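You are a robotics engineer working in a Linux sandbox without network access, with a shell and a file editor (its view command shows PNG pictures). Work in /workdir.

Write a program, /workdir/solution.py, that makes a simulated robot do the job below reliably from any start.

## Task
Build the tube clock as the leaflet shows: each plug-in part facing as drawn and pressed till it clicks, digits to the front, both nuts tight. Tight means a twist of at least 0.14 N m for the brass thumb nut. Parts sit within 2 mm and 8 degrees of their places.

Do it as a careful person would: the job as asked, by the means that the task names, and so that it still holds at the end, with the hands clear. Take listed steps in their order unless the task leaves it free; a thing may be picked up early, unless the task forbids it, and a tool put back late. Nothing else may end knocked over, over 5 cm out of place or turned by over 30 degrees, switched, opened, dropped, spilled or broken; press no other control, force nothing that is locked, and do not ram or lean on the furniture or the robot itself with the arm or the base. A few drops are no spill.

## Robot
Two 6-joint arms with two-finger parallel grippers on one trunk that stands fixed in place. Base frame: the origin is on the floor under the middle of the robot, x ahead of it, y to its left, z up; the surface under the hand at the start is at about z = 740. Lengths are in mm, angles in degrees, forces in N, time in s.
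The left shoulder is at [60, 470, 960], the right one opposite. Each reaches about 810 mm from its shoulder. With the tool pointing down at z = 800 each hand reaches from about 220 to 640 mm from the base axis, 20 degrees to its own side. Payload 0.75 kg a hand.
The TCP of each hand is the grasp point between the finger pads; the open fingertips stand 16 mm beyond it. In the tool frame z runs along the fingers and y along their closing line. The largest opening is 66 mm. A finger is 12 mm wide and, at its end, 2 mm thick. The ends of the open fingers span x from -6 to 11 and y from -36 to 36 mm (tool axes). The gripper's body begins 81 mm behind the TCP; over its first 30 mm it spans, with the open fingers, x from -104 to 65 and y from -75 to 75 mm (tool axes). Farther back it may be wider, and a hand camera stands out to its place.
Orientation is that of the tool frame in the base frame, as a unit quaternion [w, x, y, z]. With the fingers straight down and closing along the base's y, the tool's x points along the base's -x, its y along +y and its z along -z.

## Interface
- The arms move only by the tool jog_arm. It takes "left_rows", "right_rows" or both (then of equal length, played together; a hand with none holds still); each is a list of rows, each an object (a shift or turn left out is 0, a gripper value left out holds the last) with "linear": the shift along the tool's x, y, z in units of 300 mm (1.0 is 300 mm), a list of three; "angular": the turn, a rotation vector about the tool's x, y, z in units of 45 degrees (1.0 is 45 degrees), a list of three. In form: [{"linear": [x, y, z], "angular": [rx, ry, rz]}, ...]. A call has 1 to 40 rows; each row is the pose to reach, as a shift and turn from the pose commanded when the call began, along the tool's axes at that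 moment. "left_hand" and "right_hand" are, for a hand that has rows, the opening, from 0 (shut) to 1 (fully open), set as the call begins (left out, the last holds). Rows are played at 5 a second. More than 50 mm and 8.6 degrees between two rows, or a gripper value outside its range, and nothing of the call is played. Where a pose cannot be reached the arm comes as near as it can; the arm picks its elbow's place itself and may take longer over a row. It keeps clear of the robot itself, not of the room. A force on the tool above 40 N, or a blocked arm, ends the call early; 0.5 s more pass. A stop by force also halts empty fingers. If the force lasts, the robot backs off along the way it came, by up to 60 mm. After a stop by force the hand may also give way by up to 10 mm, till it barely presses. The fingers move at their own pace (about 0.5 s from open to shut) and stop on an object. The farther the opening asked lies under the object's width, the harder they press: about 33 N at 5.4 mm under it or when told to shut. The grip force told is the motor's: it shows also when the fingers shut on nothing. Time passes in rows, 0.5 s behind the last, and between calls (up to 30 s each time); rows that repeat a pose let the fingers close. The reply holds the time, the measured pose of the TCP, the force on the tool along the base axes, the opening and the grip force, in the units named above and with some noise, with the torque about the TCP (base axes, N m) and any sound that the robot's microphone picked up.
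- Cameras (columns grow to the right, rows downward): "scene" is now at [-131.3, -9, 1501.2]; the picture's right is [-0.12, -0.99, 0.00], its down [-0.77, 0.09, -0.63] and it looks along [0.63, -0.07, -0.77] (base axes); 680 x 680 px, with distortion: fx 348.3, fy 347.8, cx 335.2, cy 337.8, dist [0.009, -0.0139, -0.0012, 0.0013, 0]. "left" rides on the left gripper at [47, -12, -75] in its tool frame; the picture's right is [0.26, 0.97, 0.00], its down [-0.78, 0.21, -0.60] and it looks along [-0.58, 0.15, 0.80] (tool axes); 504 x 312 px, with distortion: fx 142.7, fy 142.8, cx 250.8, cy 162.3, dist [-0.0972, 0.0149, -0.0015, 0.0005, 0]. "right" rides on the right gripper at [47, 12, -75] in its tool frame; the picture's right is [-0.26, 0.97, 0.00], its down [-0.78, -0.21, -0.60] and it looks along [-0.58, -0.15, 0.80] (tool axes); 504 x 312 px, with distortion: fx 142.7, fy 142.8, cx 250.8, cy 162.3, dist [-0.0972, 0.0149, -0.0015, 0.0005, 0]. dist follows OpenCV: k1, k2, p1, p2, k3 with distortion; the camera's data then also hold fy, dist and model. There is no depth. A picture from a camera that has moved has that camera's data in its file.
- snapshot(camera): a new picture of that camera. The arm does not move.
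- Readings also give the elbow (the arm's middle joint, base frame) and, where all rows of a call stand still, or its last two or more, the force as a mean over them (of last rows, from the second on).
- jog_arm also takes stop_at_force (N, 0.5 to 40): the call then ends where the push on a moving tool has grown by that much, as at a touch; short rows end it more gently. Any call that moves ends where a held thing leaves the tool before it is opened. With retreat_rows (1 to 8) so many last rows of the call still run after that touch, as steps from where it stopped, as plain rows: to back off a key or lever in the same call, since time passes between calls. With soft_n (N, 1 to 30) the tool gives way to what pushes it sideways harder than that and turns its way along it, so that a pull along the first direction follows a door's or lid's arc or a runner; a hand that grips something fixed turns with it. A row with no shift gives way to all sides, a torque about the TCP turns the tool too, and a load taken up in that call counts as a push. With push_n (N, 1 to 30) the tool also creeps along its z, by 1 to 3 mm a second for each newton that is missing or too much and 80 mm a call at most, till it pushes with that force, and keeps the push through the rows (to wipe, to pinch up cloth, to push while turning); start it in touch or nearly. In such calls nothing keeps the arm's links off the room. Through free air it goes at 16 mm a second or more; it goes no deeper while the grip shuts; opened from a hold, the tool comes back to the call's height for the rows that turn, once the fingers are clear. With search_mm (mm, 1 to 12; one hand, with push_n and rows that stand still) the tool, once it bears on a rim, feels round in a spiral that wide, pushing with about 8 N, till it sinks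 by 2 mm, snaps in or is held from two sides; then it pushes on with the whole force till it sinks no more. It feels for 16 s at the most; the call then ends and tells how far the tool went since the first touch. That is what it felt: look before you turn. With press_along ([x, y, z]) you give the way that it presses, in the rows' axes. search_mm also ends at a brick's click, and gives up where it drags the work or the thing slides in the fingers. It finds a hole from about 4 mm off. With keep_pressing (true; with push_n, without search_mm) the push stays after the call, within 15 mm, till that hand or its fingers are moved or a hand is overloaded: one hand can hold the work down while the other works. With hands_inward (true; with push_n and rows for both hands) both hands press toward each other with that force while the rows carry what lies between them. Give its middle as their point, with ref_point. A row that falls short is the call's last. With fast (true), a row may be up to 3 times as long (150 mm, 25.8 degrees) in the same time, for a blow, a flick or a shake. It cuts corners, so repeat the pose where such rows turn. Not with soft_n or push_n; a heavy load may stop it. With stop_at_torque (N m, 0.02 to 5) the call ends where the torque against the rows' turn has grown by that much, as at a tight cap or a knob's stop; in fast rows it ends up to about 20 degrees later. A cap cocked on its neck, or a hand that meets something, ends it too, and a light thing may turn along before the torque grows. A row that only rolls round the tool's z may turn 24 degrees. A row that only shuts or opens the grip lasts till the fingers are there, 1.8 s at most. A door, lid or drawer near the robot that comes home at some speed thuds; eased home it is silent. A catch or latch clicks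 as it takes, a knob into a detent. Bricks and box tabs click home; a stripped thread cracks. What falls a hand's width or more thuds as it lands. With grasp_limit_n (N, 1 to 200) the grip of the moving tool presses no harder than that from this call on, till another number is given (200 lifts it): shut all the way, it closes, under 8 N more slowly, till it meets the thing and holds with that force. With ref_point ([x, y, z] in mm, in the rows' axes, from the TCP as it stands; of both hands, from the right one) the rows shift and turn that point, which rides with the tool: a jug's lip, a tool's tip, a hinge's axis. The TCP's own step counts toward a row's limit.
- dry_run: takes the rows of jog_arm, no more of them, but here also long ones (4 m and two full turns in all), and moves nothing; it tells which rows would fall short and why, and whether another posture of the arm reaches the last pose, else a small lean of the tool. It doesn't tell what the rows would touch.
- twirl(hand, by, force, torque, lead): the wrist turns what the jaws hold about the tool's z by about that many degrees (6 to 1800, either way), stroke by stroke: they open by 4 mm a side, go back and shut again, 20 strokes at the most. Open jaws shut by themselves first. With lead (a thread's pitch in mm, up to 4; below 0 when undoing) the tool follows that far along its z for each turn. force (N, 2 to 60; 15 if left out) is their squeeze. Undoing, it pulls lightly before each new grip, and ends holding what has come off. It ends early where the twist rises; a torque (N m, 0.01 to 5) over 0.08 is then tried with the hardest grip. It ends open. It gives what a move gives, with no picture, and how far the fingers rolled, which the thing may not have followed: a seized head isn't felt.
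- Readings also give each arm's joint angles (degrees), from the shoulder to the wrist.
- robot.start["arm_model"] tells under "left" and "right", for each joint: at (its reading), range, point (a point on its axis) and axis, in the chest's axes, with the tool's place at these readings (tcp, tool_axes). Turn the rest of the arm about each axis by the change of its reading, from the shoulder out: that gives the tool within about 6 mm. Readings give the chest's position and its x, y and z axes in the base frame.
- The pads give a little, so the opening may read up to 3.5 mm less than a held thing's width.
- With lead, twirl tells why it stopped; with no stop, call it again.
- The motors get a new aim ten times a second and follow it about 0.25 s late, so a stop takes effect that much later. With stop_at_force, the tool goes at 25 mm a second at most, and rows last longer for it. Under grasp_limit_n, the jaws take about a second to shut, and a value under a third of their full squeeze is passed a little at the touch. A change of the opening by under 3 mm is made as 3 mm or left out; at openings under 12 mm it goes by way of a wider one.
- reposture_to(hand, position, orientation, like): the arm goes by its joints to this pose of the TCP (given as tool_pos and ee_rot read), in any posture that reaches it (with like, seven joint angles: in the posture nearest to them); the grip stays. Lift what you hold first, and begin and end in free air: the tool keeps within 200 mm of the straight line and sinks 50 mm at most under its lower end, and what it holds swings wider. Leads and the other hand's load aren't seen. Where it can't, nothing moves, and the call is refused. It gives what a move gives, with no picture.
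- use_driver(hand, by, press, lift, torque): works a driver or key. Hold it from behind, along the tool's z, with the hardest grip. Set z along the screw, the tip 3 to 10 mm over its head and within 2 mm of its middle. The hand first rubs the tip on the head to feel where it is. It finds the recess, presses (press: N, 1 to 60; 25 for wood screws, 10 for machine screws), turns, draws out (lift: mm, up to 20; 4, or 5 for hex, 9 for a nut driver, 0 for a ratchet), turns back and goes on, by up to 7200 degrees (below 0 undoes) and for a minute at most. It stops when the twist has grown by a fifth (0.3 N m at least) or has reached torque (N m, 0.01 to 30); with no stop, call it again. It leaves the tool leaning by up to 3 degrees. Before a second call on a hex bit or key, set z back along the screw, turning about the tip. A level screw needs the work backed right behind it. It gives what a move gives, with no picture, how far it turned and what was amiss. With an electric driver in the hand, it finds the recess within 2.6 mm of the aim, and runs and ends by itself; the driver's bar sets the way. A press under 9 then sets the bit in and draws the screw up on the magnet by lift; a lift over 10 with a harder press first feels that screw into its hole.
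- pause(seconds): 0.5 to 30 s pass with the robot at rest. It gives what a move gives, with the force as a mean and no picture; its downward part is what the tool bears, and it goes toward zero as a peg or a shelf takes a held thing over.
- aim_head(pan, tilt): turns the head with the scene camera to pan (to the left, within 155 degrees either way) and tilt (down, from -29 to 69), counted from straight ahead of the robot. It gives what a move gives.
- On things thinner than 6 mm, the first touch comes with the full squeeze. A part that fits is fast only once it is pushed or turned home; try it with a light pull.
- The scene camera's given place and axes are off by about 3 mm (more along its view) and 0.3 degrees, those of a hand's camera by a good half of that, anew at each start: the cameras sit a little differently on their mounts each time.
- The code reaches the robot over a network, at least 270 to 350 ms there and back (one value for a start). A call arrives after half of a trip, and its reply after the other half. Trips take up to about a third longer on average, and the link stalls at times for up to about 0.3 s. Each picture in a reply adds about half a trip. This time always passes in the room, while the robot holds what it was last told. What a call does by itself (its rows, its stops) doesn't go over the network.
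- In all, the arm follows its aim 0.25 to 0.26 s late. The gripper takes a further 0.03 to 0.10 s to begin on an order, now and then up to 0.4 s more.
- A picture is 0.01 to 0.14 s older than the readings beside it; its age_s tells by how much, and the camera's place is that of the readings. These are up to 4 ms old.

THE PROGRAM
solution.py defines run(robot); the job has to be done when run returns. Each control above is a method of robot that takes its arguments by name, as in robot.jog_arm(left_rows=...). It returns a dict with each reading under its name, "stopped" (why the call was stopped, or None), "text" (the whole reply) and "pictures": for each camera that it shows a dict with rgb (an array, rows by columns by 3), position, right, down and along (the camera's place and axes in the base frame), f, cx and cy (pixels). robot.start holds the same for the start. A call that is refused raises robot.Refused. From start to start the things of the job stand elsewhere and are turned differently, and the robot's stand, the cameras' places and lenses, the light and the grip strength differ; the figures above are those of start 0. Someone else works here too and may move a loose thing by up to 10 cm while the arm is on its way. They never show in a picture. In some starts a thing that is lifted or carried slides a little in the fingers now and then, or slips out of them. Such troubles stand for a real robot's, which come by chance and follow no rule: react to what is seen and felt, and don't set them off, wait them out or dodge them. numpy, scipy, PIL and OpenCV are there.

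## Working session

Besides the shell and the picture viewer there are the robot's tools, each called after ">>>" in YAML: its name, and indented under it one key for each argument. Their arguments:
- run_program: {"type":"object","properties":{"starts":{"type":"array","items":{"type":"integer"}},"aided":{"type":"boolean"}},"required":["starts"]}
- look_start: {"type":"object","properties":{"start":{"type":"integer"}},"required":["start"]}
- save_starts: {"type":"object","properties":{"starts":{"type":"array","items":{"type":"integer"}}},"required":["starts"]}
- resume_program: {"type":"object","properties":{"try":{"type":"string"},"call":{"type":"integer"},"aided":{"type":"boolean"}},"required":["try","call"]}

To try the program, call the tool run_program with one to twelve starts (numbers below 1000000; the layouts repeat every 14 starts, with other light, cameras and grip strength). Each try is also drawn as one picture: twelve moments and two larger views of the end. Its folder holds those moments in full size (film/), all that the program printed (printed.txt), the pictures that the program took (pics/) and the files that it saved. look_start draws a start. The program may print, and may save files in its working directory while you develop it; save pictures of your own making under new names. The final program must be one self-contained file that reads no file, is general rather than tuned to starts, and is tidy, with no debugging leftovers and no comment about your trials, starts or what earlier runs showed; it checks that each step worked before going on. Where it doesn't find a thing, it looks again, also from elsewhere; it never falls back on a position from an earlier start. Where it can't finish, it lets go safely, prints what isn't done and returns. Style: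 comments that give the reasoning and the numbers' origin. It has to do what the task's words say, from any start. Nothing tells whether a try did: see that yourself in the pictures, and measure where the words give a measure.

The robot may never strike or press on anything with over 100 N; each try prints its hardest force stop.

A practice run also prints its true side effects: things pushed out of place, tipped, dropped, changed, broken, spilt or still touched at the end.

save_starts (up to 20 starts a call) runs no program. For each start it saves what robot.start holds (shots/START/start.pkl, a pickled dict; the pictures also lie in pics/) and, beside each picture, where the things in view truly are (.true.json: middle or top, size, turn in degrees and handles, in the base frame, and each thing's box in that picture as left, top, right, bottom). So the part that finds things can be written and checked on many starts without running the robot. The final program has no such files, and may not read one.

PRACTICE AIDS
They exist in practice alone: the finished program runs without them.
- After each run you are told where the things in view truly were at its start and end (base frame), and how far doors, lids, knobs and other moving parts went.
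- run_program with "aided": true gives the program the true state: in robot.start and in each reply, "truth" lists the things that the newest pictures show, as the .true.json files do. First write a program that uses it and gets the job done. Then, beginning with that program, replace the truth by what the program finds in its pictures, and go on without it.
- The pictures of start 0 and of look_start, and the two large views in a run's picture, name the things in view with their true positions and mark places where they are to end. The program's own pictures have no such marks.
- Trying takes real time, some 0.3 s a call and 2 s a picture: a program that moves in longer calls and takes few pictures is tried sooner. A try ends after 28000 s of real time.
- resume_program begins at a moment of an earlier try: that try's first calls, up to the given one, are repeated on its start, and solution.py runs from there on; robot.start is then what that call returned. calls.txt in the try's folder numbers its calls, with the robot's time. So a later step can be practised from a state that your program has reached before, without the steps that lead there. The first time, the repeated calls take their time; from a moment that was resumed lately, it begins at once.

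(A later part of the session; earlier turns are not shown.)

>>> run_program:
  starts: [48,49,50,51,52,53,54,55,56,57,58,59]
  aided: true

```text
start 48: the program ran to its end; ended at 2773 s after 1019 calls; force stops 0; side effects: none; picture: runs/066_start48/film.png
truly, at the start (base frame, mm): clock base middle [513.0, 69.0, 764.0], turned -96.0 degrees; gold cover plate middle [632.0, 96.0, 753.0], turned -96.0 degrees; black sleeve middle [415.0, -185.0, 749.0], turned 15.0 degrees; black sleeve middle [362.0, -196.0, 749.0], turned -161.0 degrees; controller chip middle [353.0, 21.0, 744.0], turned 77.0 degrees; red power module middle [514.0, -91.0, 748.0], turned 116.0 degrees; blue timer module middle [438.0, -74.0, 746.0], turned -103.0 degrees; round buzzer middle [390.0, -40.0, 746.0], turned 162.0 degrees; brass thumb nut middle [571.0, -205.0, 746.0], turned -110.0 degrees; brass thumb nut middle [654.0, -165.0, 746.0], turned -142.0 degrees; digit tube middle [462.0, 353.0, 778.0], turned -99.0 degrees; digit tube middle [448.0, 309.0, 778.0], turned -121.0 degrees; digit tube middle [435.0, 265.0, 778.0], turned -82.0 degrees; digit tube middle [511.0, 338.0, 778.0], turned -112.0 degrees; digit tube middle [498.0, 294.0, 778.0], turned -95.0 degrees; digit tube middle [485.0, 250.0, 778.0], turned -135.0 degrees
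truly, at the end (base frame, mm): clock base middle [293.0, -59.0, 764.0], turned -89.0 degrees; gold cover plate middle [293.0, -60.0, 778.0], turned -89.0 degrees; black sleeve middle [298.0, -157.0, 767.0], turned 61.0 degrees; brass thumb nut middle [298.0, -156.0, 786.0], turned -116.0 degrees; brass thumb nut middle [296.0, 38.0, 786.0], turned -126.0 degrees; digit tube middle [279.0, -46.0, 791.0], turned -88.0 degrees; digit tube middle [279.0, -11.0, 791.0], turned -88.0 degrees; digit tube middle [278.0, 15.0, 791.0], turned -87.0 degrees; digit tube middle [280.0, -133.0, 791.0], turned -87.0 degrees; digit tube middle [280.0, -107.0, 791.0], turned -87.0 degrees; digit tube middle [279.0, -72.0, 791.0], turned -90.0 degrees; key switch middle [483.0, -455.0, 748.0], turned -86.0 degrees; key switch middle [483.0, -403.0, 748.0], turned -97.0 degrees; key switch middle [483.0, -351.0, 748.0], turned -81.0 degrees; tube rack middle [473.0, 313.0, 748.0], turned -104.0 degrees; key switch middle [545.0, -455.0, 748.0], turned -93.0 degrees
chip: in place
red module: in place
blue module: in place
buzzer: in place
sleeve: in place
sleeve: in place
Trouble: the plate is not where it was.
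plate: in place
nut: in place
nut: in place
nut: tight at 0.2 N m
nut: tight at 0.2 N m
tube: in place
tube: in place
tube: in place
tube: in place
tube: in place
tube: in place
tube: 1 degrees from the front
tube: 1 degrees from the front
tube: 0 degrees from the front
tube: 2 degrees from the front
tube: 3 degrees from the front
tube: 2 degrees from the front
The clock is built.

start 49: the program ran to its end; ended at 2888 s after 1044 calls; force stops 0; side effects: none; picture: runs/066_start49/film.png
truly, at the start (base frame, mm): clock base middle [349.0, -84.0, 764.0], turned 102.0 degrees; gold cover plate middle [659.0, 88.0, 753.0], turned -99.0 degrees; black sleeve middle [519.0, -86.0, 749.0], turned -143.0 degrees; black sleeve middle [679.0, -136.0, 749.0], turned 83.0 degrees; controller chip middle [676.0, -336.0, 744.0], turned 146.0 degrees; red power module middle [494.0, -353.0, 748.0], turned 171.0 degrees; blue timer module middle [519.0, -42.0, 746.0], turned -141.0 degrees; brass thumb nut middle [629.0, -144.0, 746.0], turned -68.0 degrees; brass thumb nut middle [606.0, -243.0, 746.0], turned 77.0 degrees; digit tube middle [494.0, 302.0, 778.0], turned -73.0 degrees; digit tube middle [501.0, 256.0, 778.0], turned -95.0 degrees; digit tube middle [509.0, 211.0, 778.0], turned -56.0 degrees; digit tube middle [545.0, 310.0, 778.0], turned -86.0 degrees; digit tube middle [553.0, 265.0, 778.0], turned -69.0 degrees; digit tube middle [560.0, 219.0, 778.0], turned -109.0 degrees; tube rack middle [527.0, 261.0, 748.0], turned -81.0 degrees
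truly, at the end (base frame, mm): clock base middle [304.0, -8.0, 764.0], turned -99.0 degrees; gold cover plate middle [304.0, -8.0, 778.0], turned -99.0 degrees; black sleeve middle [293.0, -104.0, 767.0], turned 72.0 degrees; brass thumb nut middle [323.0, 87.0, 786.0], turned -64.0 degrees; brass thumb nut middle [293.0, -105.0, 786.0], turned 77.0 degrees; digit tube middle [302.0, 67.0, 791.0], turned -99.0 degrees; digit tube middle [298.0, 41.0, 791.0], turned -99.0 degrees; digit tube middle [283.0, -53.0, 791.0], turned -99.0 degrees; digit tube middle [278.0, -79.0, 791.0], turned -99.0 degrees; digit tube middle [288.0, -19.0, 791.0], turned -99.0 degrees; digit tube middle [292.0, 7.0, 791.0], turned -100.0 degrees; key switch middle [533.0, -401.0, 748.0], turned -81.0 degrees; key switch middle [533.0, -453.0, 748.0], turned -97.0 degrees; key switch middle [533.0, -505.0, 748.0], turned -86.0 degrees; tube rack middle [528.0, 260.0, 748.0], turned -80.0 degrees; green solder spool middle [592.0, 440.0, 754.0], turned -75.0 degrees
truly, parts that move: brown shipping carton right bottom flap turns from 90 (shut) to 0 (open) degrees: -0 at the start, -0 to -0 on the way, -0 at the end
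chip: in place
red module: in place
blue module: in place
buzzer: in place
sleeve: in place
sleeve: in place
plate: in place
nut: in place
Trouble: the nut is not where it was.
nut: in place
nut: tight at 0.2 N m
nut: tight at 0.2 N m
tube: in place
tube: in place
tube: in place
tube: in place
tube: in place
tube: in place
tube: 1 degrees from the front
tube: 2 degrees from the front
tube: 2 degrees from the front
tube: 1 degrees from the front
tube: 2 degrees from the front
tube: 0 degrees from the front
The clock is built.

start 50: the program ran to its end; ended at 2810 s after 995 calls; force stops 0; side effects: none; picture: runs/066_start50/film.png
truly, at the start (base frame, mm): clock base middle [379.0, 67.0, 764.0], turned 136.0 degrees; gold cover plate middle [645.0, 97.0, 753.0], turned -86.0 degrees; black sleeve middle [570.0, 21.0, 749.0], turned -92.0 degrees; black sleeve middle [429.0, -204.0, 749.0], turned -80.0 degrees; controller chip middle [511.0, -177.0, 744.0], turned -98.0 degrees; red power module middle [649.0, -163.0, 748.0], turned -78.0 degrees; blue timer module middle [710.0, -240.0, 746.0], turned 136.0 degrees; round buzzer middle [485.0, -128.0, 746.0], turned -98.0 degrees; brass thumb nut middle [577.0, -116.0, 746.0], turned -53.0 degrees; brass thumb nut middle [594.0, -201.0, 746.0], turned -108.0 degrees; digit tube middle [427.0, 348.0, 778.0], turned -97.0 degrees; digit tube middle [415.0, 303.0, 778.0], turned -119.0 degrees; digit tube middle [403.0, 259.0, 778.0], turned -80.0 degrees; digit tube middle [477.0, 334.0, 778.0], turned -110.0 degrees; digit tube middle [466.0, 290.0, 778.0], turned -93.0 degrees; digit tube middle [454.0, 245.0, 778.0], turned -133.0 degrees
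truly, at the end (base frame, mm): clock base middle [300.0, -18.0, 764.0], turned -96.0 degrees; gold cover plate middle [300.0, -18.0, 778.0], turned -96.0 degrees; black sleeve middle [294.0, -115.0, 767.0], turned -56.0 degrees; brass thumb nut middle [314.0, 78.0, 786.0], turned -53.0 degrees; brass thumb nut middle [295.0, -115.0, 786.0], turned -107.0 degrees; digit tube middle [288.0, -4.0, 791.0], turned -96.0 degrees; digit tube middle [294.0, 57.0, 791.0], turned -96.0 degrees; digit tube middle [291.0, 31.0, 791.0], turned -94.0 degrees; digit tube middle [279.0, -91.0, 791.0], turned -95.0 degrees; digit tube middle [282.0, -65.0, 791.0], turned -95.0 degrees; digit tube middle [285.0, -30.0, 791.0], turned -95.0 degrees; key switch middle [483.0, -403.0, 748.0], turned -97.0 degrees; key switch middle [483.0, -455.0, 748.0], turned -86.0 degrees; key switch middle [483.0, -351.0, 748.0], turned -81.0 degrees; tube rack middle [440.0, 297.0, 748.0], turned -104.0 degrees; key switch middle [545.0, -403.0, 748.0], turned -84.0 degrees
chip: in place
Trouble: the red module is not where it was.
red module: in place
blue module: in place
buzzer: in place
sleeve: in place
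sleeve: in place
plate: in place
nut: in place
nut: in place
nut: tight at 0.2 N m
nut: tight at 0.2 N m
tube: in place
tube: in place
tube: in place
tube: in place
tube: in place
tube: in place
tube: 2 degrees from the front
tube: 2 degrees from the front
tube: 1 degrees from the front
tube: 1 degrees from the front
tube: 1 degrees from the front
tube: 2 degrees from the front
The clock is built.

start 51: the program ran to its end; ended at 2893 s after 998 calls; force stops 0; side effects: none; picture: runs/066_start51/film.png
truly, at the start (base frame, mm): clock base middle [319.0, -158.0, 764.0], turned -97.0 degrees; gold cover plate middle [591.0, 47.0, 753.0], turned -91.0 degrees; black sleeve middle [444.0, -260.0, 749.0], turned -166.0 degrees; black sleeve middle [409.0, -56.0, 749.0], turned -157.0 degrees; controller chip middle [451.0, 43.0, 744.0], turned 74.0 degrees; red power module middle [472.0, -114.0, 748.0], turned -15.0 degrees; brass thumb nut middle [563.0, -255.0, 746.0], turned -18.0 degrees; brass thumb nut middle [659.0, -135.0, 746.0], turned -87.0 degrees; digit tube middle [400.0, 260.0, 778.0], turned -77.0 degrees; digit tube middle [404.0, 214.0, 778.0], turned -99.0 degrees; digit tube middle [408.0, 168.0, 778.0], turned -60.0 degrees; digit tube middle [451.0, 264.0, 778.0], turned -90.0 degrees; digit tube middle [456.0, 219.0, 778.0], turned -73.0 degrees; digit tube middle [460.0, 173.0, 778.0], turned -113.0 degrees; tube rack middle [430.0, 216.0, 748.0], turned -85.0 degrees; cover rest middle [591.0, 47.0, 746.0], turned -93.0 degrees
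truly, at the end (base frame, mm): clock base middle [306.0, -9.0, 764.0], turned -102.0 degrees; gold cover plate middle [306.0, -9.0, 778.0], turned -102.0 degrees; black sleeve middle [289.0, -104.0, 767.0], turned -137.0 degrees; brass thumb nut middle [289.0, -105.0, 786.0], turned -23.0 degrees; brass thumb nut middle [330.0, 85.0, 786.0], turned -46.0 degrees; digit tube middle [307.0, 66.0, 791.0], turned -103.0 degrees; digit tube middle [302.0, 41.0, 791.0], turned -102.0 degrees; digit tube middle [282.0, -53.0, 791.0], turned -102.0 degrees; digit tube middle [276.0, -78.0, 791.0], turned -103.0 degrees; digit tube middle [295.0, 7.0, 791.0], turned -103.0 degrees; digit tube middle [289.0, -19.0, 791.0], turned -102.0 degrees; key switch middle [483.0, -451.0, 748.0], turned -81.0 degrees; key switch middle [483.0, -503.0, 748.0], turned -97.0 degrees; key switch middle [483.0, -555.0, 748.0], turned -86.0 degrees; green solder spool middle [542.0, 390.0, 754.0], turned -75.0 degrees; key switch middle [545.0, -451.0, 748.0], turned -100.0 degrees
chip: in place
red module: in place
blue module: in place
buzzer: in place
sleeve: in place
sleeve: in place
plate: in place
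nut: in place
nut: in place
nut: tight at 0.2 N m
nut: tight at 0.2 N m
tube: in place
tube: in place
tube: in place
tube: in place
tube: in place
tube: in place
tube: 0 degrees from the front
tube: 2 degrees from the front
tube: 0 degrees from the front
tube: 2 degrees from the front
tube: 0 degrees from the front
tube: 1 degrees from the front
The clock is built.

start 52: the program did not end by itself; ended at 1091 s after 445 calls; force stops 0; side effects: tc nut0 is still touched; picture: runs/066_start52/film.png
truly, at the start (base frame, mm): clock base middle [515.0, 89.0, 764.0], turned -93.0 degrees; gold cover plate middle [633.0, 127.0, 753.0], turned -92.0 degrees; black sleeve middle [569.0, -48.0, 749.0], turned -155.0 degrees; black sleeve middle [535.0, -247.0, 749.0], turned 159.0 degrees; controller chip middle [435.0, -60.0, 744.0], turned 177.0 degrees; red power module middle [424.0, 182.0, 748.0], turned 124.0 degrees; blue timer module middle [471.0, -113.0, 746.0], turned 34.0 degrees; round buzzer middle [414.0, 70.0, 746.0], turned -42.0 degrees; brass thumb nut middle [575.0, -144.0, 746.0], turned 15.0 degrees; brass thumb nut middle [606.0, -206.0, 746.0], turned 125.0 degrees; digit tube middle [436.0, 350.0, 778.0], turned -84.0 degrees; digit tube middle [434.0, 304.0, 778.0], turned -106.0 degrees; digit tube middle [432.0, 258.0, 778.0], turned -67.0 degrees; digit tube middle [488.0, 348.0, 778.0], turned -97.0 degrees; digit tube middle [486.0, 302.0, 778.0], turned -80.0 degrees; digit tube middle [484.0, 256.0, 778.0], turned -120.0 degrees
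truly, at the end (base frame, mm): clock base middle [297.0, -27.0, 765.0], turned -92.0 degrees; gold cover plate middle [297.0, -27.0, 778.0], turned -92.0 degrees; black sleeve middle [303.0, 70.0, 767.0], turned -129.0 degrees; black sleeve middle [298.0, -124.0, 767.0], turned -172.0 degrees; brass thumb nut middle [298.0, -124.0, 788.0], turned -78.0 degrees; brass thumb nut middle [606.0, -206.0, 746.0], turned 125.0 degrees; digit tube middle [436.0, 350.0, 778.0], turned -84.0 degrees; digit tube middle [434.0, 304.0, 778.0], turned -106.0 degrees; digit tube middle [432.0, 258.0, 778.0], turned -67.0 degrees; digit tube middle [488.0, 348.0, 778.0], turned -97.0 degrees; digit tube middle [486.0, 302.0, 778.0], turned -80.0 degrees; digit tube middle [484.0, 256.0, 778.0], turned -120.0 degrees; tube rack middle [460.0, 303.0, 748.0], turned -92.0 degrees; key switch middle [483.0, -351.0, 748.0], turned -81.0 degrees; green solder spool middle [542.0, 490.0, 754.0], turned -75.0 degrees; key switch middle [483.0, -403.0, 748.0], turned -97.0 degrees
chip: in place
red module: in place
blue module: in place
buzzer: in place
sleeve: in place
sleeve: in place
plate: in place
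nut: in place

start 53: the program ran to its end; ended at 3289 s after 1177 calls; force stops 2, the hardest at 42 N; side effects: none; picture: runs/066_start53/film.png
truly, at the start (base frame, mm): clock base middle [500.0, -108.0, 764.0], turned -74.0 degrees; gold cover plate middle [617.0, 42.0, 753.0], turned -87.0 degrees; black sleeve middle [643.0, -150.0, 749.0], turned -6.0 degrees; black sleeve middle [525.0, -278.0, 749.0], turned -25.0 degrees; controller chip middle [291.0, -165.0, 744.0], turned 46.0 degrees; red power module middle [478.0, 152.0, 748.0], turned -113.0 degrees; blue timer module middle [468.0, -265.0, 746.0], turned -163.0 degrees; brass thumb nut middle [640.0, -101.0, 746.0], turned -55.0 degrees; brass thumb nut middle [680.0, -206.0, 746.0], turned 118.0 degrees; digit tube middle [436.0, 304.0, 778.0], turned -73.0 degrees; digit tube middle [443.0, 259.0, 778.0], turned -95.0 degrees; digit tube middle [451.0, 213.0, 778.0], turned -56.0 degrees; digit tube middle [488.0, 312.0, 778.0], turned -86.0 degrees; digit tube middle [495.0, 267.0, 778.0], turned -69.0 degrees; digit tube middle [502.0, 221.0, 778.0], turned -109.0 degrees; tube rack middle [469.0, 263.0, 748.0], turned -81.0 degrees
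truly, at the end (base frame, mm): clock base middle [295.0, -12.0, 764.0], turned -99.0 degrees; gold cover plate middle [295.0, -12.0, 778.0], turned -99.0 degrees; black sleeve middle [284.0, -108.0, 767.0], turned 12.0 degrees; brass thumb nut middle [284.0, -108.0, 786.0], turned -43.0 degrees; brass thumb nut middle [314.0, 84.0, 786.0], turned 100.0 degrees; digit tube middle [293.0, 64.0, 791.0], turned -99.0 degrees; digit tube middle [289.0, 38.0, 791.0], turned -100.0 degrees; digit tube middle [274.0, -57.0, 791.0], turned -98.0 degrees; digit tube middle [270.0, -83.0, 791.0], turned -100.0 degrees; digit tube middle [279.0, -22.0, 791.0], turned -99.0 degrees; digit tube middle [283.0, 3.0, 791.0], turned -99.0 degrees; key switch middle [483.0, -455.0, 748.0], turned -86.0 degrees; key switch middle [483.0, -403.0, 748.0], turned -97.0 degrees; key switch middle [483.0, -351.0, 748.0], turned -81.0 degrees; tube rack middle [468.0, 263.0, 748.0], turned -81.0 degrees; key switch middle [545.0, -455.0, 748.0], turned -93.0 degrees
Trouble: no steady view of the chip.
Trouble: the right hand has met something.
Trouble: the right hand has met something.
Trouble: no chip lies there.
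Trouble: no chip lies there.
chip: in place
Trouble: the red module is not where it was.
red module: in place
blue module: in place
buzzer: in place
sleeve: in place
sleeve: in place
plate: in place
nut: in place
nut: in place
nut: tight at 0.2 N m
nut: tight at 0.2 N m
tube: in place
tube: in place
tube: in place
tube: in place
tube: in place
tube: in place
tube: 1 degrees from the front
tube: 1 degrees from the front
tube: 3 degrees from the front
tube: 0 degrees from the front
tube: 0 degrees from the front
tube: 2 degrees from the front
The clock is built.

start 54: the program ran to its end; ended at 2939 s after 1060 calls; force stops 0; side effects: none; picture: runs/066_start54/film.png
truly, at the start (base frame, mm): clock base middle [495.0, -213.0, 764.0], turned 0.0 degrees; gold cover plate middle [553.0, -33.0, 753.0], turned -68.0 degrees; black sleeve middle [498.0, -318.0, 749.0], turned 147.0 degrees; controller chip middle [320.0, -29.0, 744.0], turned 56.0 degrees; red power module middle [552.0, -288.0, 748.0], turned 177.0 degrees; blue timer module middle [340.0, -85.0, 746.0], turned 169.0 degrees; round buzzer middle [364.0, 17.0, 746.0], turned -117.0 degrees; brass thumb nut middle [646.0, -210.0, 746.0], turned -124.0 degrees; brass thumb nut middle [606.0, -328.0, 746.0], turned 39.0 degrees; digit tube middle [450.0, 196.0, 778.0], turned -44.0 degrees; digit tube middle [479.0, 160.0, 778.0], turned -66.0 degrees; digit tube middle [507.0, 124.0, 778.0], turned -27.0 degrees; digit tube middle [491.0, 229.0, 778.0], turned -57.0 degrees; digit tube middle [519.0, 192.0, 778.0], turned -40.0 degrees; digit tube middle [548.0, 156.0, 778.0], turned -80.0 degrees; tube rack middle [499.0, 176.0, 748.0], turned -52.0 degrees
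truly, at the end (base frame, mm): clock base middle [303.0, -12.0, 764.0], turned -96.0 degrees; gold cover plate middle [303.0, -12.0, 778.0], turned -96.0 degrees; black sleeve middle [297.0, -108.0, 767.0], turned -173.0 degrees; brass thumb nut middle [317.0, 84.0, 786.0], turned -107.0 degrees; brass thumb nut middle [296.0, -109.0, 786.0], turned 54.0 degrees; digit tube middle [287.0, -23.0, 791.0], turned -98.0 degrees; digit tube middle [290.0, 2.0, 791.0], turned -97.0 degrees; digit tube middle [297.0, 63.0, 791.0], turned -97.0 degrees; digit tube middle [294.0, 37.0, 791.0], turned -98.0 degrees; digit tube middle [284.0, -58.0, 791.0], turned -96.0 degrees; digit tube middle [281.0, -84.0, 791.0], turned -96.0 degrees; key switch middle [483.0, -451.0, 748.0], turned -81.0 degrees; key switch middle [483.0, -503.0, 748.0], turned -97.0 degrees; key switch middle [483.0, -555.0, 748.0], turned -86.0 degrees; green solder spool middle [542.0, 390.0, 754.0], turned -75.0 degrees; key switch middle [545.0, -451.0, 748.0], turned -100.0 degrees
chip: in place
red module: in place
blue module: in place
buzzer: in place
sleeve: in place
sleeve: in place
plate: in place
nut: in place
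nut: in place
nut: tight at 0.2 N m
nut: tight at 0.2 N m
tube: in place
tube: in place
tube: in place
tube: in place
tube: in place
tube: in place
tube: 1 degrees from the front
tube: 3 degrees from the front
tube: 0 degrees from the front
tube: 1 degrees from the front
tube: 2 degrees from the front
tube: 2 degrees from the front
The clock is built.

start 55: the program ran to its end; ended at 3186 s after 1216 calls; force stops 0; side effects: none; picture: runs/066_start55/film.png
truly, at the start (base frame, mm): clock base middle [321.0, 82.0, 764.0], turned 69.0 degrees; gold cover plate middle [585.0, 39.0, 753.0], turned -69.0 degrees; black sleeve middle [308.0, -77.0, 749.0], turned -14.0 degrees; black sleeve middle [460.0, -87.0, 749.0], turned 94.0 degrees; controller chip middle [612.0, -195.0, 744.0], turned 129.0 degrees; red power module middle [718.0, -222.0, 748.0], turned -106.0 degrees; blue timer module middle [547.0, -266.0, 746.0], turned -115.0 degrees; round buzzer middle [431.0, 99.0, 746.0], turned -1.0 degrees; brass thumb nut middle [578.0, -108.0, 746.0], turned 135.0 degrees; brass thumb nut middle [619.0, -287.0, 746.0], turned -160.0 degrees; digit tube middle [615.0, 320.0, 778.0], turned -106.0 degrees; digit tube middle [597.0, 278.0, 778.0], turned -128.0 degrees; digit tube middle [578.0, 236.0, 778.0], turned -89.0 degrees; digit tube middle [663.0, 299.0, 778.0], turned -119.0 degrees; digit tube middle [644.0, 257.0, 778.0], turned -102.0 degrees; digit tube middle [626.0, 215.0, 778.0], turned -142.0 degrees
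truly, at the end (base frame, mm): clock base middle [316.0, 48.0, 764.0], turned -79.0 degrees; gold cover plate middle [317.0, 48.0, 778.0], turned -79.0 degrees; black sleeve middle [338.0, -46.0, 767.0], turned 133.0 degrees; brass thumb nut middle [302.0, 144.0, 786.0], turned 139.0 degrees; brass thumb nut middle [339.0, -47.0, 786.0], turned -144.0 degrees; digit tube middle [305.0, 33.0, 791.0], turned -80.0 degrees; digit tube middle [294.0, 92.0, 791.0], turned -80.0 degrees; digit tube middle [289.0, 118.0, 791.0], turned -79.0 degrees; digit tube middle [312.0, -2.0, 791.0], turned -85.0 degrees; digit tube middle [300.0, 58.0, 791.0], turned -78.0 degrees; digit tube middle [317.0, -27.0, 791.0], turned -80.0 degrees; key switch middle [483.0, -403.0, 748.0], turned -97.0 degrees; key switch middle [483.0, -455.0, 748.0], turned -86.0 degrees; key switch middle [483.0, -351.0, 748.0], turned -81.0 degrees; key switch middle [545.0, -403.0, 748.0], turned -84.0 degrees; key switch middle [545.0, -455.0, 748.0], turned -93.0 degrees
chip: in place
red module: in place
blue module: in place
Trouble: the buzzer does not go into its place.
buzzer: in place
sleeve: in place
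sleeve: in place
plate: in place
nut: in place
nut: in place
nut: tight at 0.2 N m
nut: tight at 0.2 N m
tube: in place
tube: in place
tube: in place
tube: in place
tube: in place
tube: in place
tube: 0 degrees from the front
tube: 1 degrees from the front
tube: 0 degrees from the front
tube: 1 degrees from the front
tube: 2 degrees from the front
tube: 3 degrees from the front
The clock is built.

start 56: the program ran to its end; ended at 2601 s after 931 calls; force stops 0; side effects: none; picture: runs/066_start56/film.png
truly, at the start (base frame, mm): clock base middle [434.0, -39.0, 764.0], turned -152.0 degrees; gold cover plate middle [605.0, -13.0, 753.0], turned -89.0 degrees; black sleeve middle [588.0, -219.0, 749.0], turned 28.0 degrees; black sleeve middle [484.0, -231.0, 749.0], turned 68.0 degrees; controller chip middle [505.0, -190.0, 744.0], turned 167.0 degrees; red power module middle [443.0, -223.0, 748.0], turned -167.0 degrees; blue timer module middle [395.0, -189.0, 746.0], turned -110.0 degrees; round buzzer middle [355.0, -350.0, 746.0], turned 79.0 degrees; brass thumb nut middle [548.0, -293.0, 746.0], turned -114.0 degrees; brass thumb nut middle [641.0, -190.0, 746.0], turned -85.0 degrees; digit tube middle [571.0, 262.0, 778.0], turned -89.0 degrees; digit tube middle [565.0, 216.0, 778.0], turned -111.0 degrees; digit tube middle [559.0, 170.0, 778.0], turned -72.0 degrees; digit tube middle [622.0, 255.0, 778.0], turned -102.0 degrees; digit tube middle [616.0, 209.0, 778.0], turned -85.0 degrees; digit tube middle [610.0, 164.0, 778.0], turned -125.0 degrees
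truly, at the end (base frame, mm): clock base middle [294.0, -20.0, 764.0], turned -94.0 degrees; gold cover plate middle [294.0, -21.0, 778.0], turned -94.0 degrees; black sleeve middle [292.0, -117.0, 767.0], turned 109.0 degrees; brass thumb nut middle [291.0, -117.0, 786.0], turned -92.0 degrees; brass thumb nut middle [304.0, 76.0, 786.0], turned -70.0 degrees; digit tube middle [281.0, -6.0, 791.0], turned -94.0 degrees; digit tube middle [283.0, 29.0, 791.0], turned -94.0 degrees; digit tube middle [285.0, 55.0, 791.0], turned -93.0 degrees; digit tube middle [279.0, -32.0, 791.0], turned -94.0 degrees; digit tube middle [277.0, -67.0, 791.0], turned -93.0 degrees; digit tube middle [275.0, -93.0, 791.0], turned -95.0 degrees; key switch middle [483.0, -451.0, 748.0], turned -81.0 degrees; key switch middle [483.0, -503.0, 748.0], turned -97.0 degrees; key switch middle [483.0, -555.0, 748.0], turned -86.0 degrees; green solder spool middle [542.0, 390.0, 754.0], turned -75.0 degrees; key switch middle [545.0, -451.0, 748.0], turned -100.0 degrees
chip: in place
red module: in place
blue module: in place
buzzer: in place
sleeve: in place
sleeve: in place
plate: in place
nut: in place
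nut: in place
nut: tight at 0.2 N m
nut: tight at 0.2 N m
tube: in place
tube: in place
tube: in place
tube: in place
tube: in place
tube: in place
tube: 3 degrees from the front
tube: 2 degrees from the front
tube: 1 degrees from the front
tube: 1 degrees from the front
tube: 0 degrees from the front
tube: 1 degrees from the front
The clock is built.

start 57: the simulator could not run this start; take another

start 58: the program ran to its end; ended at 2645 s after 952 calls; force stops 0; side effects: none; picture: runs/066_start58/film.png
truly, at the start (base frame, mm): clock base middle [379.0, 91.0, 764.0], turned 174.0 degrees; gold cover plate middle [632.0, 31.0, 753.0], turned -77.0 degrees; black sleeve middle [499.0, -94.0, 749.0], turned 99.0 degrees; black sleeve middle [668.0, -220.0, 749.0], turned 145.0 degrees; controller chip middle [476.0, -176.0, 744.0], turned 81.0 degrees; red power module middle [540.0, -108.0, 748.0], turned 18.0 degrees; blue timer module middle [285.0, -76.0, 746.0], turned -132.0 degrees; brass thumb nut middle [530.0, -187.0, 746.0], turned 118.0 degrees; brass thumb nut middle [618.0, -185.0, 746.0], turned -106.0 degrees; digit tube middle [526.0, 293.0, 778.0], turned -45.0 degrees; digit tube middle [554.0, 256.0, 778.0], turned -67.0 degrees; digit tube middle [581.0, 219.0, 778.0], turned -28.0 degrees; digit tube middle [568.0, 324.0, 778.0], turned -58.0 degrees; digit tube middle [595.0, 287.0, 778.0], turned -41.0 degrees; digit tube middle [623.0, 250.0, 778.0], turned -81.0 degrees; key switch middle [483.0, -351.0, 748.0], turned -81.0 degrees
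truly, at the end (base frame, mm): clock base middle [305.0, -21.0, 764.0], turned -97.0 degrees; gold cover plate middle [305.0, -21.0, 778.0], turned -97.0 degrees; black sleeve middle [297.0, -118.0, 767.0], turned 156.0 degrees; brass thumb nut middle [297.0, -118.0, 786.0], turned 117.0 degrees; brass thumb nut middle [321.0, 75.0, 786.0], turned -95.0 degrees; digit tube middle [290.0, -32.0, 791.0], turned -98.0 degrees; digit tube middle [293.0, -6.0, 791.0], turned -97.0 degrees; digit tube middle [297.0, 28.0, 791.0], turned -97.0 degrees; digit tube middle [300.0, 54.0, 791.0], turned -97.0 degrees; digit tube middle [285.0, -67.0, 791.0], turned -96.0 degrees; digit tube middle [282.0, -93.0, 791.0], turned -97.0 degrees; key switch middle [483.0, -455.0, 748.0], turned -86.0 degrees; key switch middle [483.0, -403.0, 748.0], turned -97.0 degrees; key switch middle [483.0, -351.0, 748.0], turned -81.0 degrees; green solder spool middle [542.0, 490.0, 754.0], turned -75.0 degrees; key switch middle [545.0, -455.0, 748.0], turned -93.0 degrees
Trouble: the blue module is not where it was.
chip: in place
red module: in place
blue module: in place
buzzer: in place
sleeve: in place
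sleeve: in place
plate: in place
nut: in place
nut: in place
nut: tight at 0.2 N m
nut: tight at 0.2 N m
tube: in place
tube: in place
tube: in place
tube: in place
tube: in place
tube: in place
tube: 0 degrees from the front
tube: 1 degrees from the front
tube: 2 degrees from the front
tube: 1 degrees from the front
tube: 3 degrees from the front
tube: 0 degrees from the front
The clock is built.

start 59: the program ran to its end; ended at 2690 s after 938 calls; force stops 0; side effects: none; picture: runs/066_start59/film.png
truly, at the start (base frame, mm): clock base middle [342.0, 34.0, 764.0], turned -97.0 degrees; gold cover plate middle [581.0, -183.0, 753.0], turned -87.0 degrees; black sleeve middle [531.0, -321.0, 749.0], turned -61.0 degrees; black sleeve middle [402.0, -107.0, 749.0], turned -158.0 degrees; controller chip middle [601.0, -464.0, 744.0], turned -64.0 degrees; red power module middle [513.0, -164.0, 748.0], turned 82.0 degrees; blue timer module middle [401.0, -186.0, 746.0], turned -144.0 degrees; brass thumb nut middle [591.0, -337.0, 746.0], turned -116.0 degrees; brass thumb nut middle [668.0, -280.0, 746.0], turned -100.0 degrees; digit tube middle [472.0, 145.0, 778.0], turned -83.0 degrees; digit tube middle [471.0, 99.0, 778.0], turned -105.0 degrees; digit tube middle [470.0, 53.0, 778.0], turned -66.0 degrees; digit tube middle [524.0, 144.0, 778.0], turned -96.0 degrees; digit tube middle [523.0, 98.0, 778.0], turned -79.0 degrees; digit tube middle [522.0, 52.0, 778.0], turned -119.0 degrees; tube rack middle [497.0, 99.0, 748.0], turned -91.0 degrees
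truly, at the end (base frame, mm): clock base middle [342.0, 29.0, 764.0], turned -100.0 degrees; gold cover plate middle [342.0, 28.0, 778.0], turned -100.0 degrees; black sleeve middle [330.0, -67.0, 767.0], turned -139.0 degrees; brass thumb nut middle [330.0, -68.0, 786.0], turned -87.0 degrees; brass thumb nut middle [363.0, 123.0, 786.0], turned -63.0 degrees; digit tube middle [337.0, 78.0, 791.0], turned -100.0 degrees; digit tube middle [320.0, -16.0, 791.0], turned -100.0 degrees; digit tube middle [316.0, -42.0, 791.0], turned -99.0 degrees; digit tube middle [326.0, 18.0, 791.0], turned -99.0 degrees; digit tube middle [341.0, 104.0, 791.0], turned -100.0 degrees; digit tube middle [331.0, 44.0, 791.0], turned -100.0 degrees; key switch middle [483.0, -501.0, 748.0], turned -81.0 degrees; key switch middle [483.0, -553.0, 748.0], turned -97.0 degrees; key switch middle [483.0, -605.0, 748.0], turned -86.0 degrees; green solder spool middle [542.0, 340.0, 754.0], turned -75.0 degrees; key switch middle [545.0, -501.0, 748.0], turned -100.0 degrees
truly, parts that move: brown shipping carton back bottom flap turns from 90 (shut) to 0 (open) degrees: 0 at the start, 0 to 0 on the way, 0 at the end; brown shipping carton back wall turns from 90 (shut) to 0 (open) degrees: 178 at the start, 178 to 178 on the way, 178 at the end; brown shipping carton right bottom flap turns from 90 (shut) to 0 (open) degrees: -0 at the start, -0 to -0 on the way, -0 at the end
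chip: in place
red module: in place
blue module: in place
buzzer: in place
sleeve: in place
sleeve: in place
plate: in place
nut: in place
nut: in place
nut: tight at 0.2 N m
nut: tight at 0.2 N m
tube: in place
tube: in place
tube: in place
Trouble: a finger has come down on something.
tube: in place
tube: in place
tube: in place
tube: 1 degrees from the front
tube: 2 degrees from the front
tube: 2 degrees from the front
tube: 2 degrees from the front
tube: 1 degrees from the front
tube: 2 degrees from the front
The clock is built.
```

```bash
cd /workdir; free -m; cat /sys/fs/cgroup/memory.events /sys/fs/cgroup/memory.max /sys/fs/cgroup/memory.peak 2>/dev/null; dmesg 2>/dev/null | tail -5; ls -la --time-style=full-iso runs/066_start52 runs/066_start57 | grep -v state; tail -5 runs/066_start52/out.txt; tail -3 runs/066_start52/calls.txt | cut -c1-300; tail -5 runs/066_start52/printed.txt; tail -3 runs/066_start57/out.txt; ls -la --time-style=full-iso runs/066*/out.txt | awk '{print $7,$9}'
```

```text
               total        used        free      shared  buff/cache   available
Mem:            3984         386        2690          13        1155        3598
Swap:              0           0           0
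runs/066_start52:
total 64800
drwxr-xr-x   4 agent agent    4096 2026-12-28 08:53:44.093923229 +0000 .
drwxr-xr-x 125 agent agent    4096 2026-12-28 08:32:34.469980247 +0000 ..
-rw-r--r--   1 agent agent    8861 1970-01-01 00:00:00.000000000 +0000 calls.txt
drwxr-xr-x   2 agent agent    4096 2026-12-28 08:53:43.741923245 +0000 film
-rw-r--r--   1 agent agent  904653 1970-01-01 00:00:00.000000000 +0000 film.png
-rw-r--r--   1 agent agent  777732 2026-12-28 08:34:39.224700799 +0000 lenses.pkl
-rw-r--r--   1 agent agent  195239 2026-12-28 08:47:31.782468734 +0000 log.pkl
-rw-r--r--   1 agent agent   72906 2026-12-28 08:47:31.791604583 +0000 moves.pkl
-rw-r--r--   1 agent agent    8096 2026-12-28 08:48:34.929937114 +0000 out.txt
drwxr-xr-x   2 agent agent    4096 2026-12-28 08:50:25.842537686 +0000 pics
-rw-r--r--   1 agent agent     139 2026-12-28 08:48:34.929937114 +0000 printed.txt
-rw-r--r--   1 agent agent  162582 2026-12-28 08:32:34.483346223 +0000 solution.py

runs/066_start57:
total 81620
drwxr-xr-x   4 agent agent    4096 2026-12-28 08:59:03.064199690 +0000 .
drwxr-xr-x 125 agent agent    4096 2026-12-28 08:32:34.469980247 +0000 ..
drwxr-xr-x   2 agent agent   36864 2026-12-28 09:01:59.961900961 +0000 .link
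-rw-r--r--   1 agent agent  777732 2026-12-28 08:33:05.280164523 +0000 lenses.pkl
-rw-r--r--   1 agent agent  285581 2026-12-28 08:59:03.045908906 +0000 log.pkl
-rw-r--r--   1 agent agent  107163 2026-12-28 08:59:03.064199690 +0000 moves.pkl
-rw-r--r--   1 agent agent   11837 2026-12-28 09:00:04.653906139 +0000 out.txt
drwxr-xr-x   2 agent agent   12288 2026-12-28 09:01:59.953900961 +0000 pics
-rw-r--r--   1 agent agent     238 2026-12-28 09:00:04.653906139 +0000 printed.txt
-rw-r--r--   1 agent agent  162582 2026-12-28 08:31:53.859926391 +0000 solution.py
  lower 4.7 depth 4.0 F [-1.0 -0.1 0.7]
   held #71 same err [1.1 4.2 0.6]
   base #71 0.24 0.44 moved [-0.3 -0.7 0.7 -0.3] err [0.7 3.6 1.2] -0.4
  lower 4.7 depth 4.47 F [-1.0 -0.1 0.7]
>> nut: in place call 406 cpu 123
443 1075.9 s jog_arm
444 1077.6 s jog_arm
445 1090.6 s jog_arm
buzzer: in place
sleeve: in place
sleeve: in place
plate: in place
nut: in place
   held #102 same err [-3.3 2.0 -0.2]
  lower 4.7 depth 3.76 F [0.5 -1.1 0.7]
>> nut: in place call 613 cpu 192
09:23:26.681843175 runs/066_start48/out.txt
09:24:20.013840780 runs/066_start49/out.txt
09:23:12.401843817 runs/066_start50/out.txt
09:24:29.677840346 runs/066_start51/out.txt
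08:48:34.929937114 runs/066_start52/out.txt
09:30:19.229824648 runs/066_start53/out.txt
09:23:50.430484464 runs/066_start54/out.txt
09:27:06.521833303 runs/066_start55/out.txt
09:21:00.065849760 runs/066_start56/out.txt
09:00:04.653906139 runs/066_start57/out.txt
09:21:38.429848037 runs/066_start58/out.txt
09:23:12.017843834 runs/066_start59/out.txt
```

```bash
cd /workdir && awk '/^survey/{f=1} f' runs/066_start53/out.txt | cut -c1-230 | awk '/chip: in place/{exit} {print}'
```

```text
survey #0 base err [2.2 -0.9 0.0] 0.2 plat [1.0 -0.7 0.0] 0.2|slee [1.8 -3.4 0.0]|nut [-0.9 -1.3 0.0]|slee [3.2 -3.8 -0.0]|nut [0.1 0.7 0.0]|chip [249.7 -358.6 -0.0] -46.0|blue [1.9 -2.1 -0.5] 13.0|red  [2.8 0.5 0.0] -7.0|buzz [50
learn right 7 blur 0.65 mount [0.3 0.2 -0.2] off [-0.5 -0.1 0.1 1.5 -0.7 -3.1] stand [0.0 -0.7 0.0] err [2.2 0.6 0.0] 0.1
== place_base call 18
  plan base [502.2 -107.4] -73.85 right lean -0 roll -0 w 19 to [300.0 -20.0] leeway 13.68 24.64
   loose #8 base 0.95 moved [0.1 0.0 -0.1] err [2.3 0.6 0.0] 0.1
   loose #9 base 0.93 moved [0.2 -0.3 -0.0] err [2.5 0.3 0.0] 0.1
   gripped #10 0.91 moved [-0.2 -0.0 -0.0 0.2] tip 20.06 err [1.9 0.3 0.0] -0.1
  took base open 17.0 grip 33.0 call 38
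   held #11 0.92 moved [-0.1 -0.1 -0.0 0.2 -0.3 -0.0] err [2.7 0.5 -0.1] -0.1 tilt 2
survey #12 base err [1.1 -0.0 0.0] 0.2 slee [1.8 -1.9 0.0]|nut [-0.9 0.2 0.0]|slee [3.2 -2.3 -0.0]|nut [0.1 2.2 0.0]|chip [249.7 -357.2 -0.0] -46.0|blue [1.8 -0.6 -0.5] 13.0|red  [2.8 2.0 0.0] -7.0|plat [1.0 0.9 0.0] 0.2|buzz [561
learn right 10 blur 0.65 mount [0.3 0.1 -0.2] off [-0.5 -0.1 0.1 1.5 -0.7 -3.1] stand [-0.1 -0.9 0.0] err [1.3 0.1 0.0] 0.0
learn left 7 blur 0.8 mount [0.4 -0.3 0.5] off [0.2 0.2 -0.1 0.2 0.6 2.7] stand [0.6 -0.3 0.0] err [0.7 0.4 0.0] 0.1
== chip call 73
  plan chip [540.3 -521.8] 0.0 right lean -0 roll -0 w 16 to [316.6 35.4] leeway 26.21 12.73
   loose #23 chip 0.92 moved [14.9 -42.0 -178.5] err [264.2 -398.8 -0.0] 135.5
  plan chip [555.2 -563.8] -178.5 right lean -0 roll -0 w 16 to [316.6 35.4] leeway 22.83 11.25
   loose #24 chip 0.49 moved [-2.9 -24.6 -3.7] err [261.3 -423.3 -0.0] 131.8
   loose #25 chip 0.51 moved [1.7 2.9 -177.7] err [263.1 -420.5 -0.0] -45.9
  plan chip [554.1 -585.5] 0.07 right lean -0 roll -0 w 16 to [316.6 35.4] leeway 22.26 12.73
   loose #26 chip 0.78 moved [3.3 -34.0 177.9] err [266.4 -454.5 -0.0] 131.9
  plan chip [557.4 -619.5] 177.94 right lean -0 roll -0 w 16 to [316.6 35.4] leeway 20.15 11.25
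   loose #27 chip 0.80 moved [-11.8 -3.3 -89.0] err [254.5 -457.8 -0.0] 42.9
>> Trouble: no steady view of the chip. call 88 cpu 72
== recover call 88 last shot #27 last scores 0.91 0.51 0.35 0.17
 line 2903, in finish  line 2877, in build  line 2746, in mount  line 2625, in fetch  line 2313, in take
survey #28 base err [0.7 0.4 0.0] 0.2 slee [1.4 -1.6 0.0]|nut [-1.3 0.6 0.0]|slee [2.8 -1.9 -0.0]|nut [-0.3 2.6 0.0]|chip [254.5 -457.8 -0.0] 42.9|blue [1.4 -0.3 -0.5] 13.0|red  [2.4 2.4 0.0] -7.0|buzz [-1.1 -1.0 0.0]|plat [0.6 1.
== chip call 92
  plan chip [545.5 -622.8] 88.92 right lean -0 roll -0 w 16 to [316.6 35.4] leeway 22.34 11.26
   loose #29 chip 0.58 moved [-6.0 -2.9 -0.1] err [248.5 -460.7 -0.0] 42.8
   loose #30 chip 0.72 moved [0.8 -1.5 0.3] err [249.3 -462.1 -0.0] 43.1
   call 100 stopped in row 8 (right hand): the force on the tool passed its  
>> Trouble: the right hand has met something. call 100 cpu 79
== recover call 100 last shot #30 last scores 0.58 0.87 0.34 -0.06
 line 2304, in take  line 2354, in close_on  line 2338, in feel_table  line 1177, in move  line 1137, in follow
survey #31 base err [0.7 0.4 0.0] 0.2 slee [1.4 -1.6 0.0]|nut [-1.3 0.6 0.0]|slee [2.8 -1.9 -0.0]|nut [-0.3 2.6 0.0]|chip [249.3 -462.1 -0.0] 43.1|blue [1.4 -0.3 -0.5] 13.0|red  [2.4 2.4 0.0] -7.0|buzz [-1.1 -1.0 0.0]|plat [0.6 1.
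== chip call 104
  examined #34 chip [548.5 -617.8] err [257.5 -452.8 -0.0] 44.2
  lies #34 
  plan chip [548.5 -617.8] 90.22 right lean 5 roll -0 w 16 to [316.6 35.4] leeway 22.98 15.41
   loose #35 chip 0.57 moved [-8.6 -10.8 -0.4] err [248.9 -463.6 -0.0] 43.8
   loose #36 chip 0.79 moved [0.4 0.0 -0.1] err [249.3 -463.6 -0.0] 43.7
   call 119 stopped in row 9 (right hand): the force on the tool passed its  
>> Trouble: the right hand has met something. call 119 cpu 98
== recover call 119 last shot #36 last scores 0.69 0.88 0.88 -0.07
 line 2304, in take  line 2354, in close_on  line 2338, in feel_table  line 1177, in move  line 1137, in follow
survey #37 base err [0.7 0.4 0.0] 0.2 slee [1.4 -1.6 0.0]|nut [-1.3 0.6 0.0]|slee [2.8 -1.9 -0.0]|nut [-0.3 2.6 0.0]|chip [249.3 -463.6 -0.0] 43.7|blue [1.4 -0.3 -0.5] 13.0|red  [2.4 2.4 0.0] -7.0|buzz [-1.1 -1.0 0.0]|plat [0.6 1.
== chip call 123
  lies #40 
>> Trouble: no chip lies there. call 130 cpu 117
== recover call 130 last shot #40 last scores 0.74 0.14 0.74 0.13
 line 2619, in fetch  line 2609, in check_lie  line 2509, in stand_up  line 3010, in _ex2  line 2083, in examine
survey #41 base err [0.7 0.4 0.0] 0.2 slee [1.4 -1.6 0.0]|nut [-1.3 0.6 0.0]|slee [2.8 -1.9 -0.0]|nut [-0.3 2.6 0.0]|blue [1.4 -0.3 -0.5] 13.0|red  [2.4 2.4 0.0] -7.0|buzz [-1.1 -1.0 0.0]|plat [0.6 1.2 0.0] 0.2|chip [253.4 -358.3 
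== chip call 134
  lies #44 
>> Trouble: no chip lies there. call 141 cpu 138
== recover call 141 last shot #44 last scores 0.29 0.36 0.39 0.49
 line 2619, in fetch  line 2609, in check_lie  line 2509, in stand_up  line 3010, in _ex2  line 2083, in examine
survey #45 base err [0.7 0.4 0.0] 0.2 slee [1.4 -1.6 0.0]|nut [-1.3 0.6 0.0]|slee [2.8 -1.9 -0.0]|nut [-0.3 2.6 0.0]|blue [1.4 -0.3 -0.5] 13.0|red  [2.4 2.4 0.0] -7.0|buzz [-1.1 -1.0 0.0]|plat [0.6 1.2 0.0] 0.2|chip [-2.2 2.0 -0.0
== chip call 145
  examined #48 chip [292.5 -164.8] err [1.5 0.2 -0.0] 0.5
  lies #48 
  plan chip [292.5 -164.8] 46.46 right lean -0 roll -0 w 16 to [316.6 35.4] leeway 33.56 12.73
   loose #49 chip 0.84 moved [-0.9 0.5 -1.2] err [0.7 0.7 -0.0] -0.7
   loose #50 chip 0.79 moved [0.3 -0.1 0.1] err [1.0 0.7 -0.0] -0.7
   table right 0.0 err [1.0 0.7 0.0] -0.7
   gripped #51 0.84 moved [0.6 -0.1 0.0 -0.6] tip 3.2 err [1.9 -0.1 -0.0] -0.0
  took chip open 14.3 grip 33.5 call 168
   held #52 same err [0.5 0.8 -0.1] 0.3
   held #53 same err [0.5 0.9 -0.1] 0.1
  land [0.0 0.0] 2 calls depth 0.31 at [-0.4 0.8]
  land [0.0 0.0] 10 calls depth 1.92 at [-0.2 -0.1]
   press 4.0 F [-0.1 -0.9 4.5] moved [0.0 -0.1 -0.2] z 18.9
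   press 10.0 F [-1.8 -1.9 13.6] moved [0.1 -0.0 -0.3] z 18.6
   press 8.0 F [-0.1 -0.6 9.1] moved [-0.0 0.0 -0.2] None
   press 15.0 F [1.1 -3.9 17.7] moved [-0.3 0.2 -0.3] None
   HEARD snap 203
   press 21.0 F [1.6 -4.3 25.5] moved [-0.3 -0.2 -0.9] None
```

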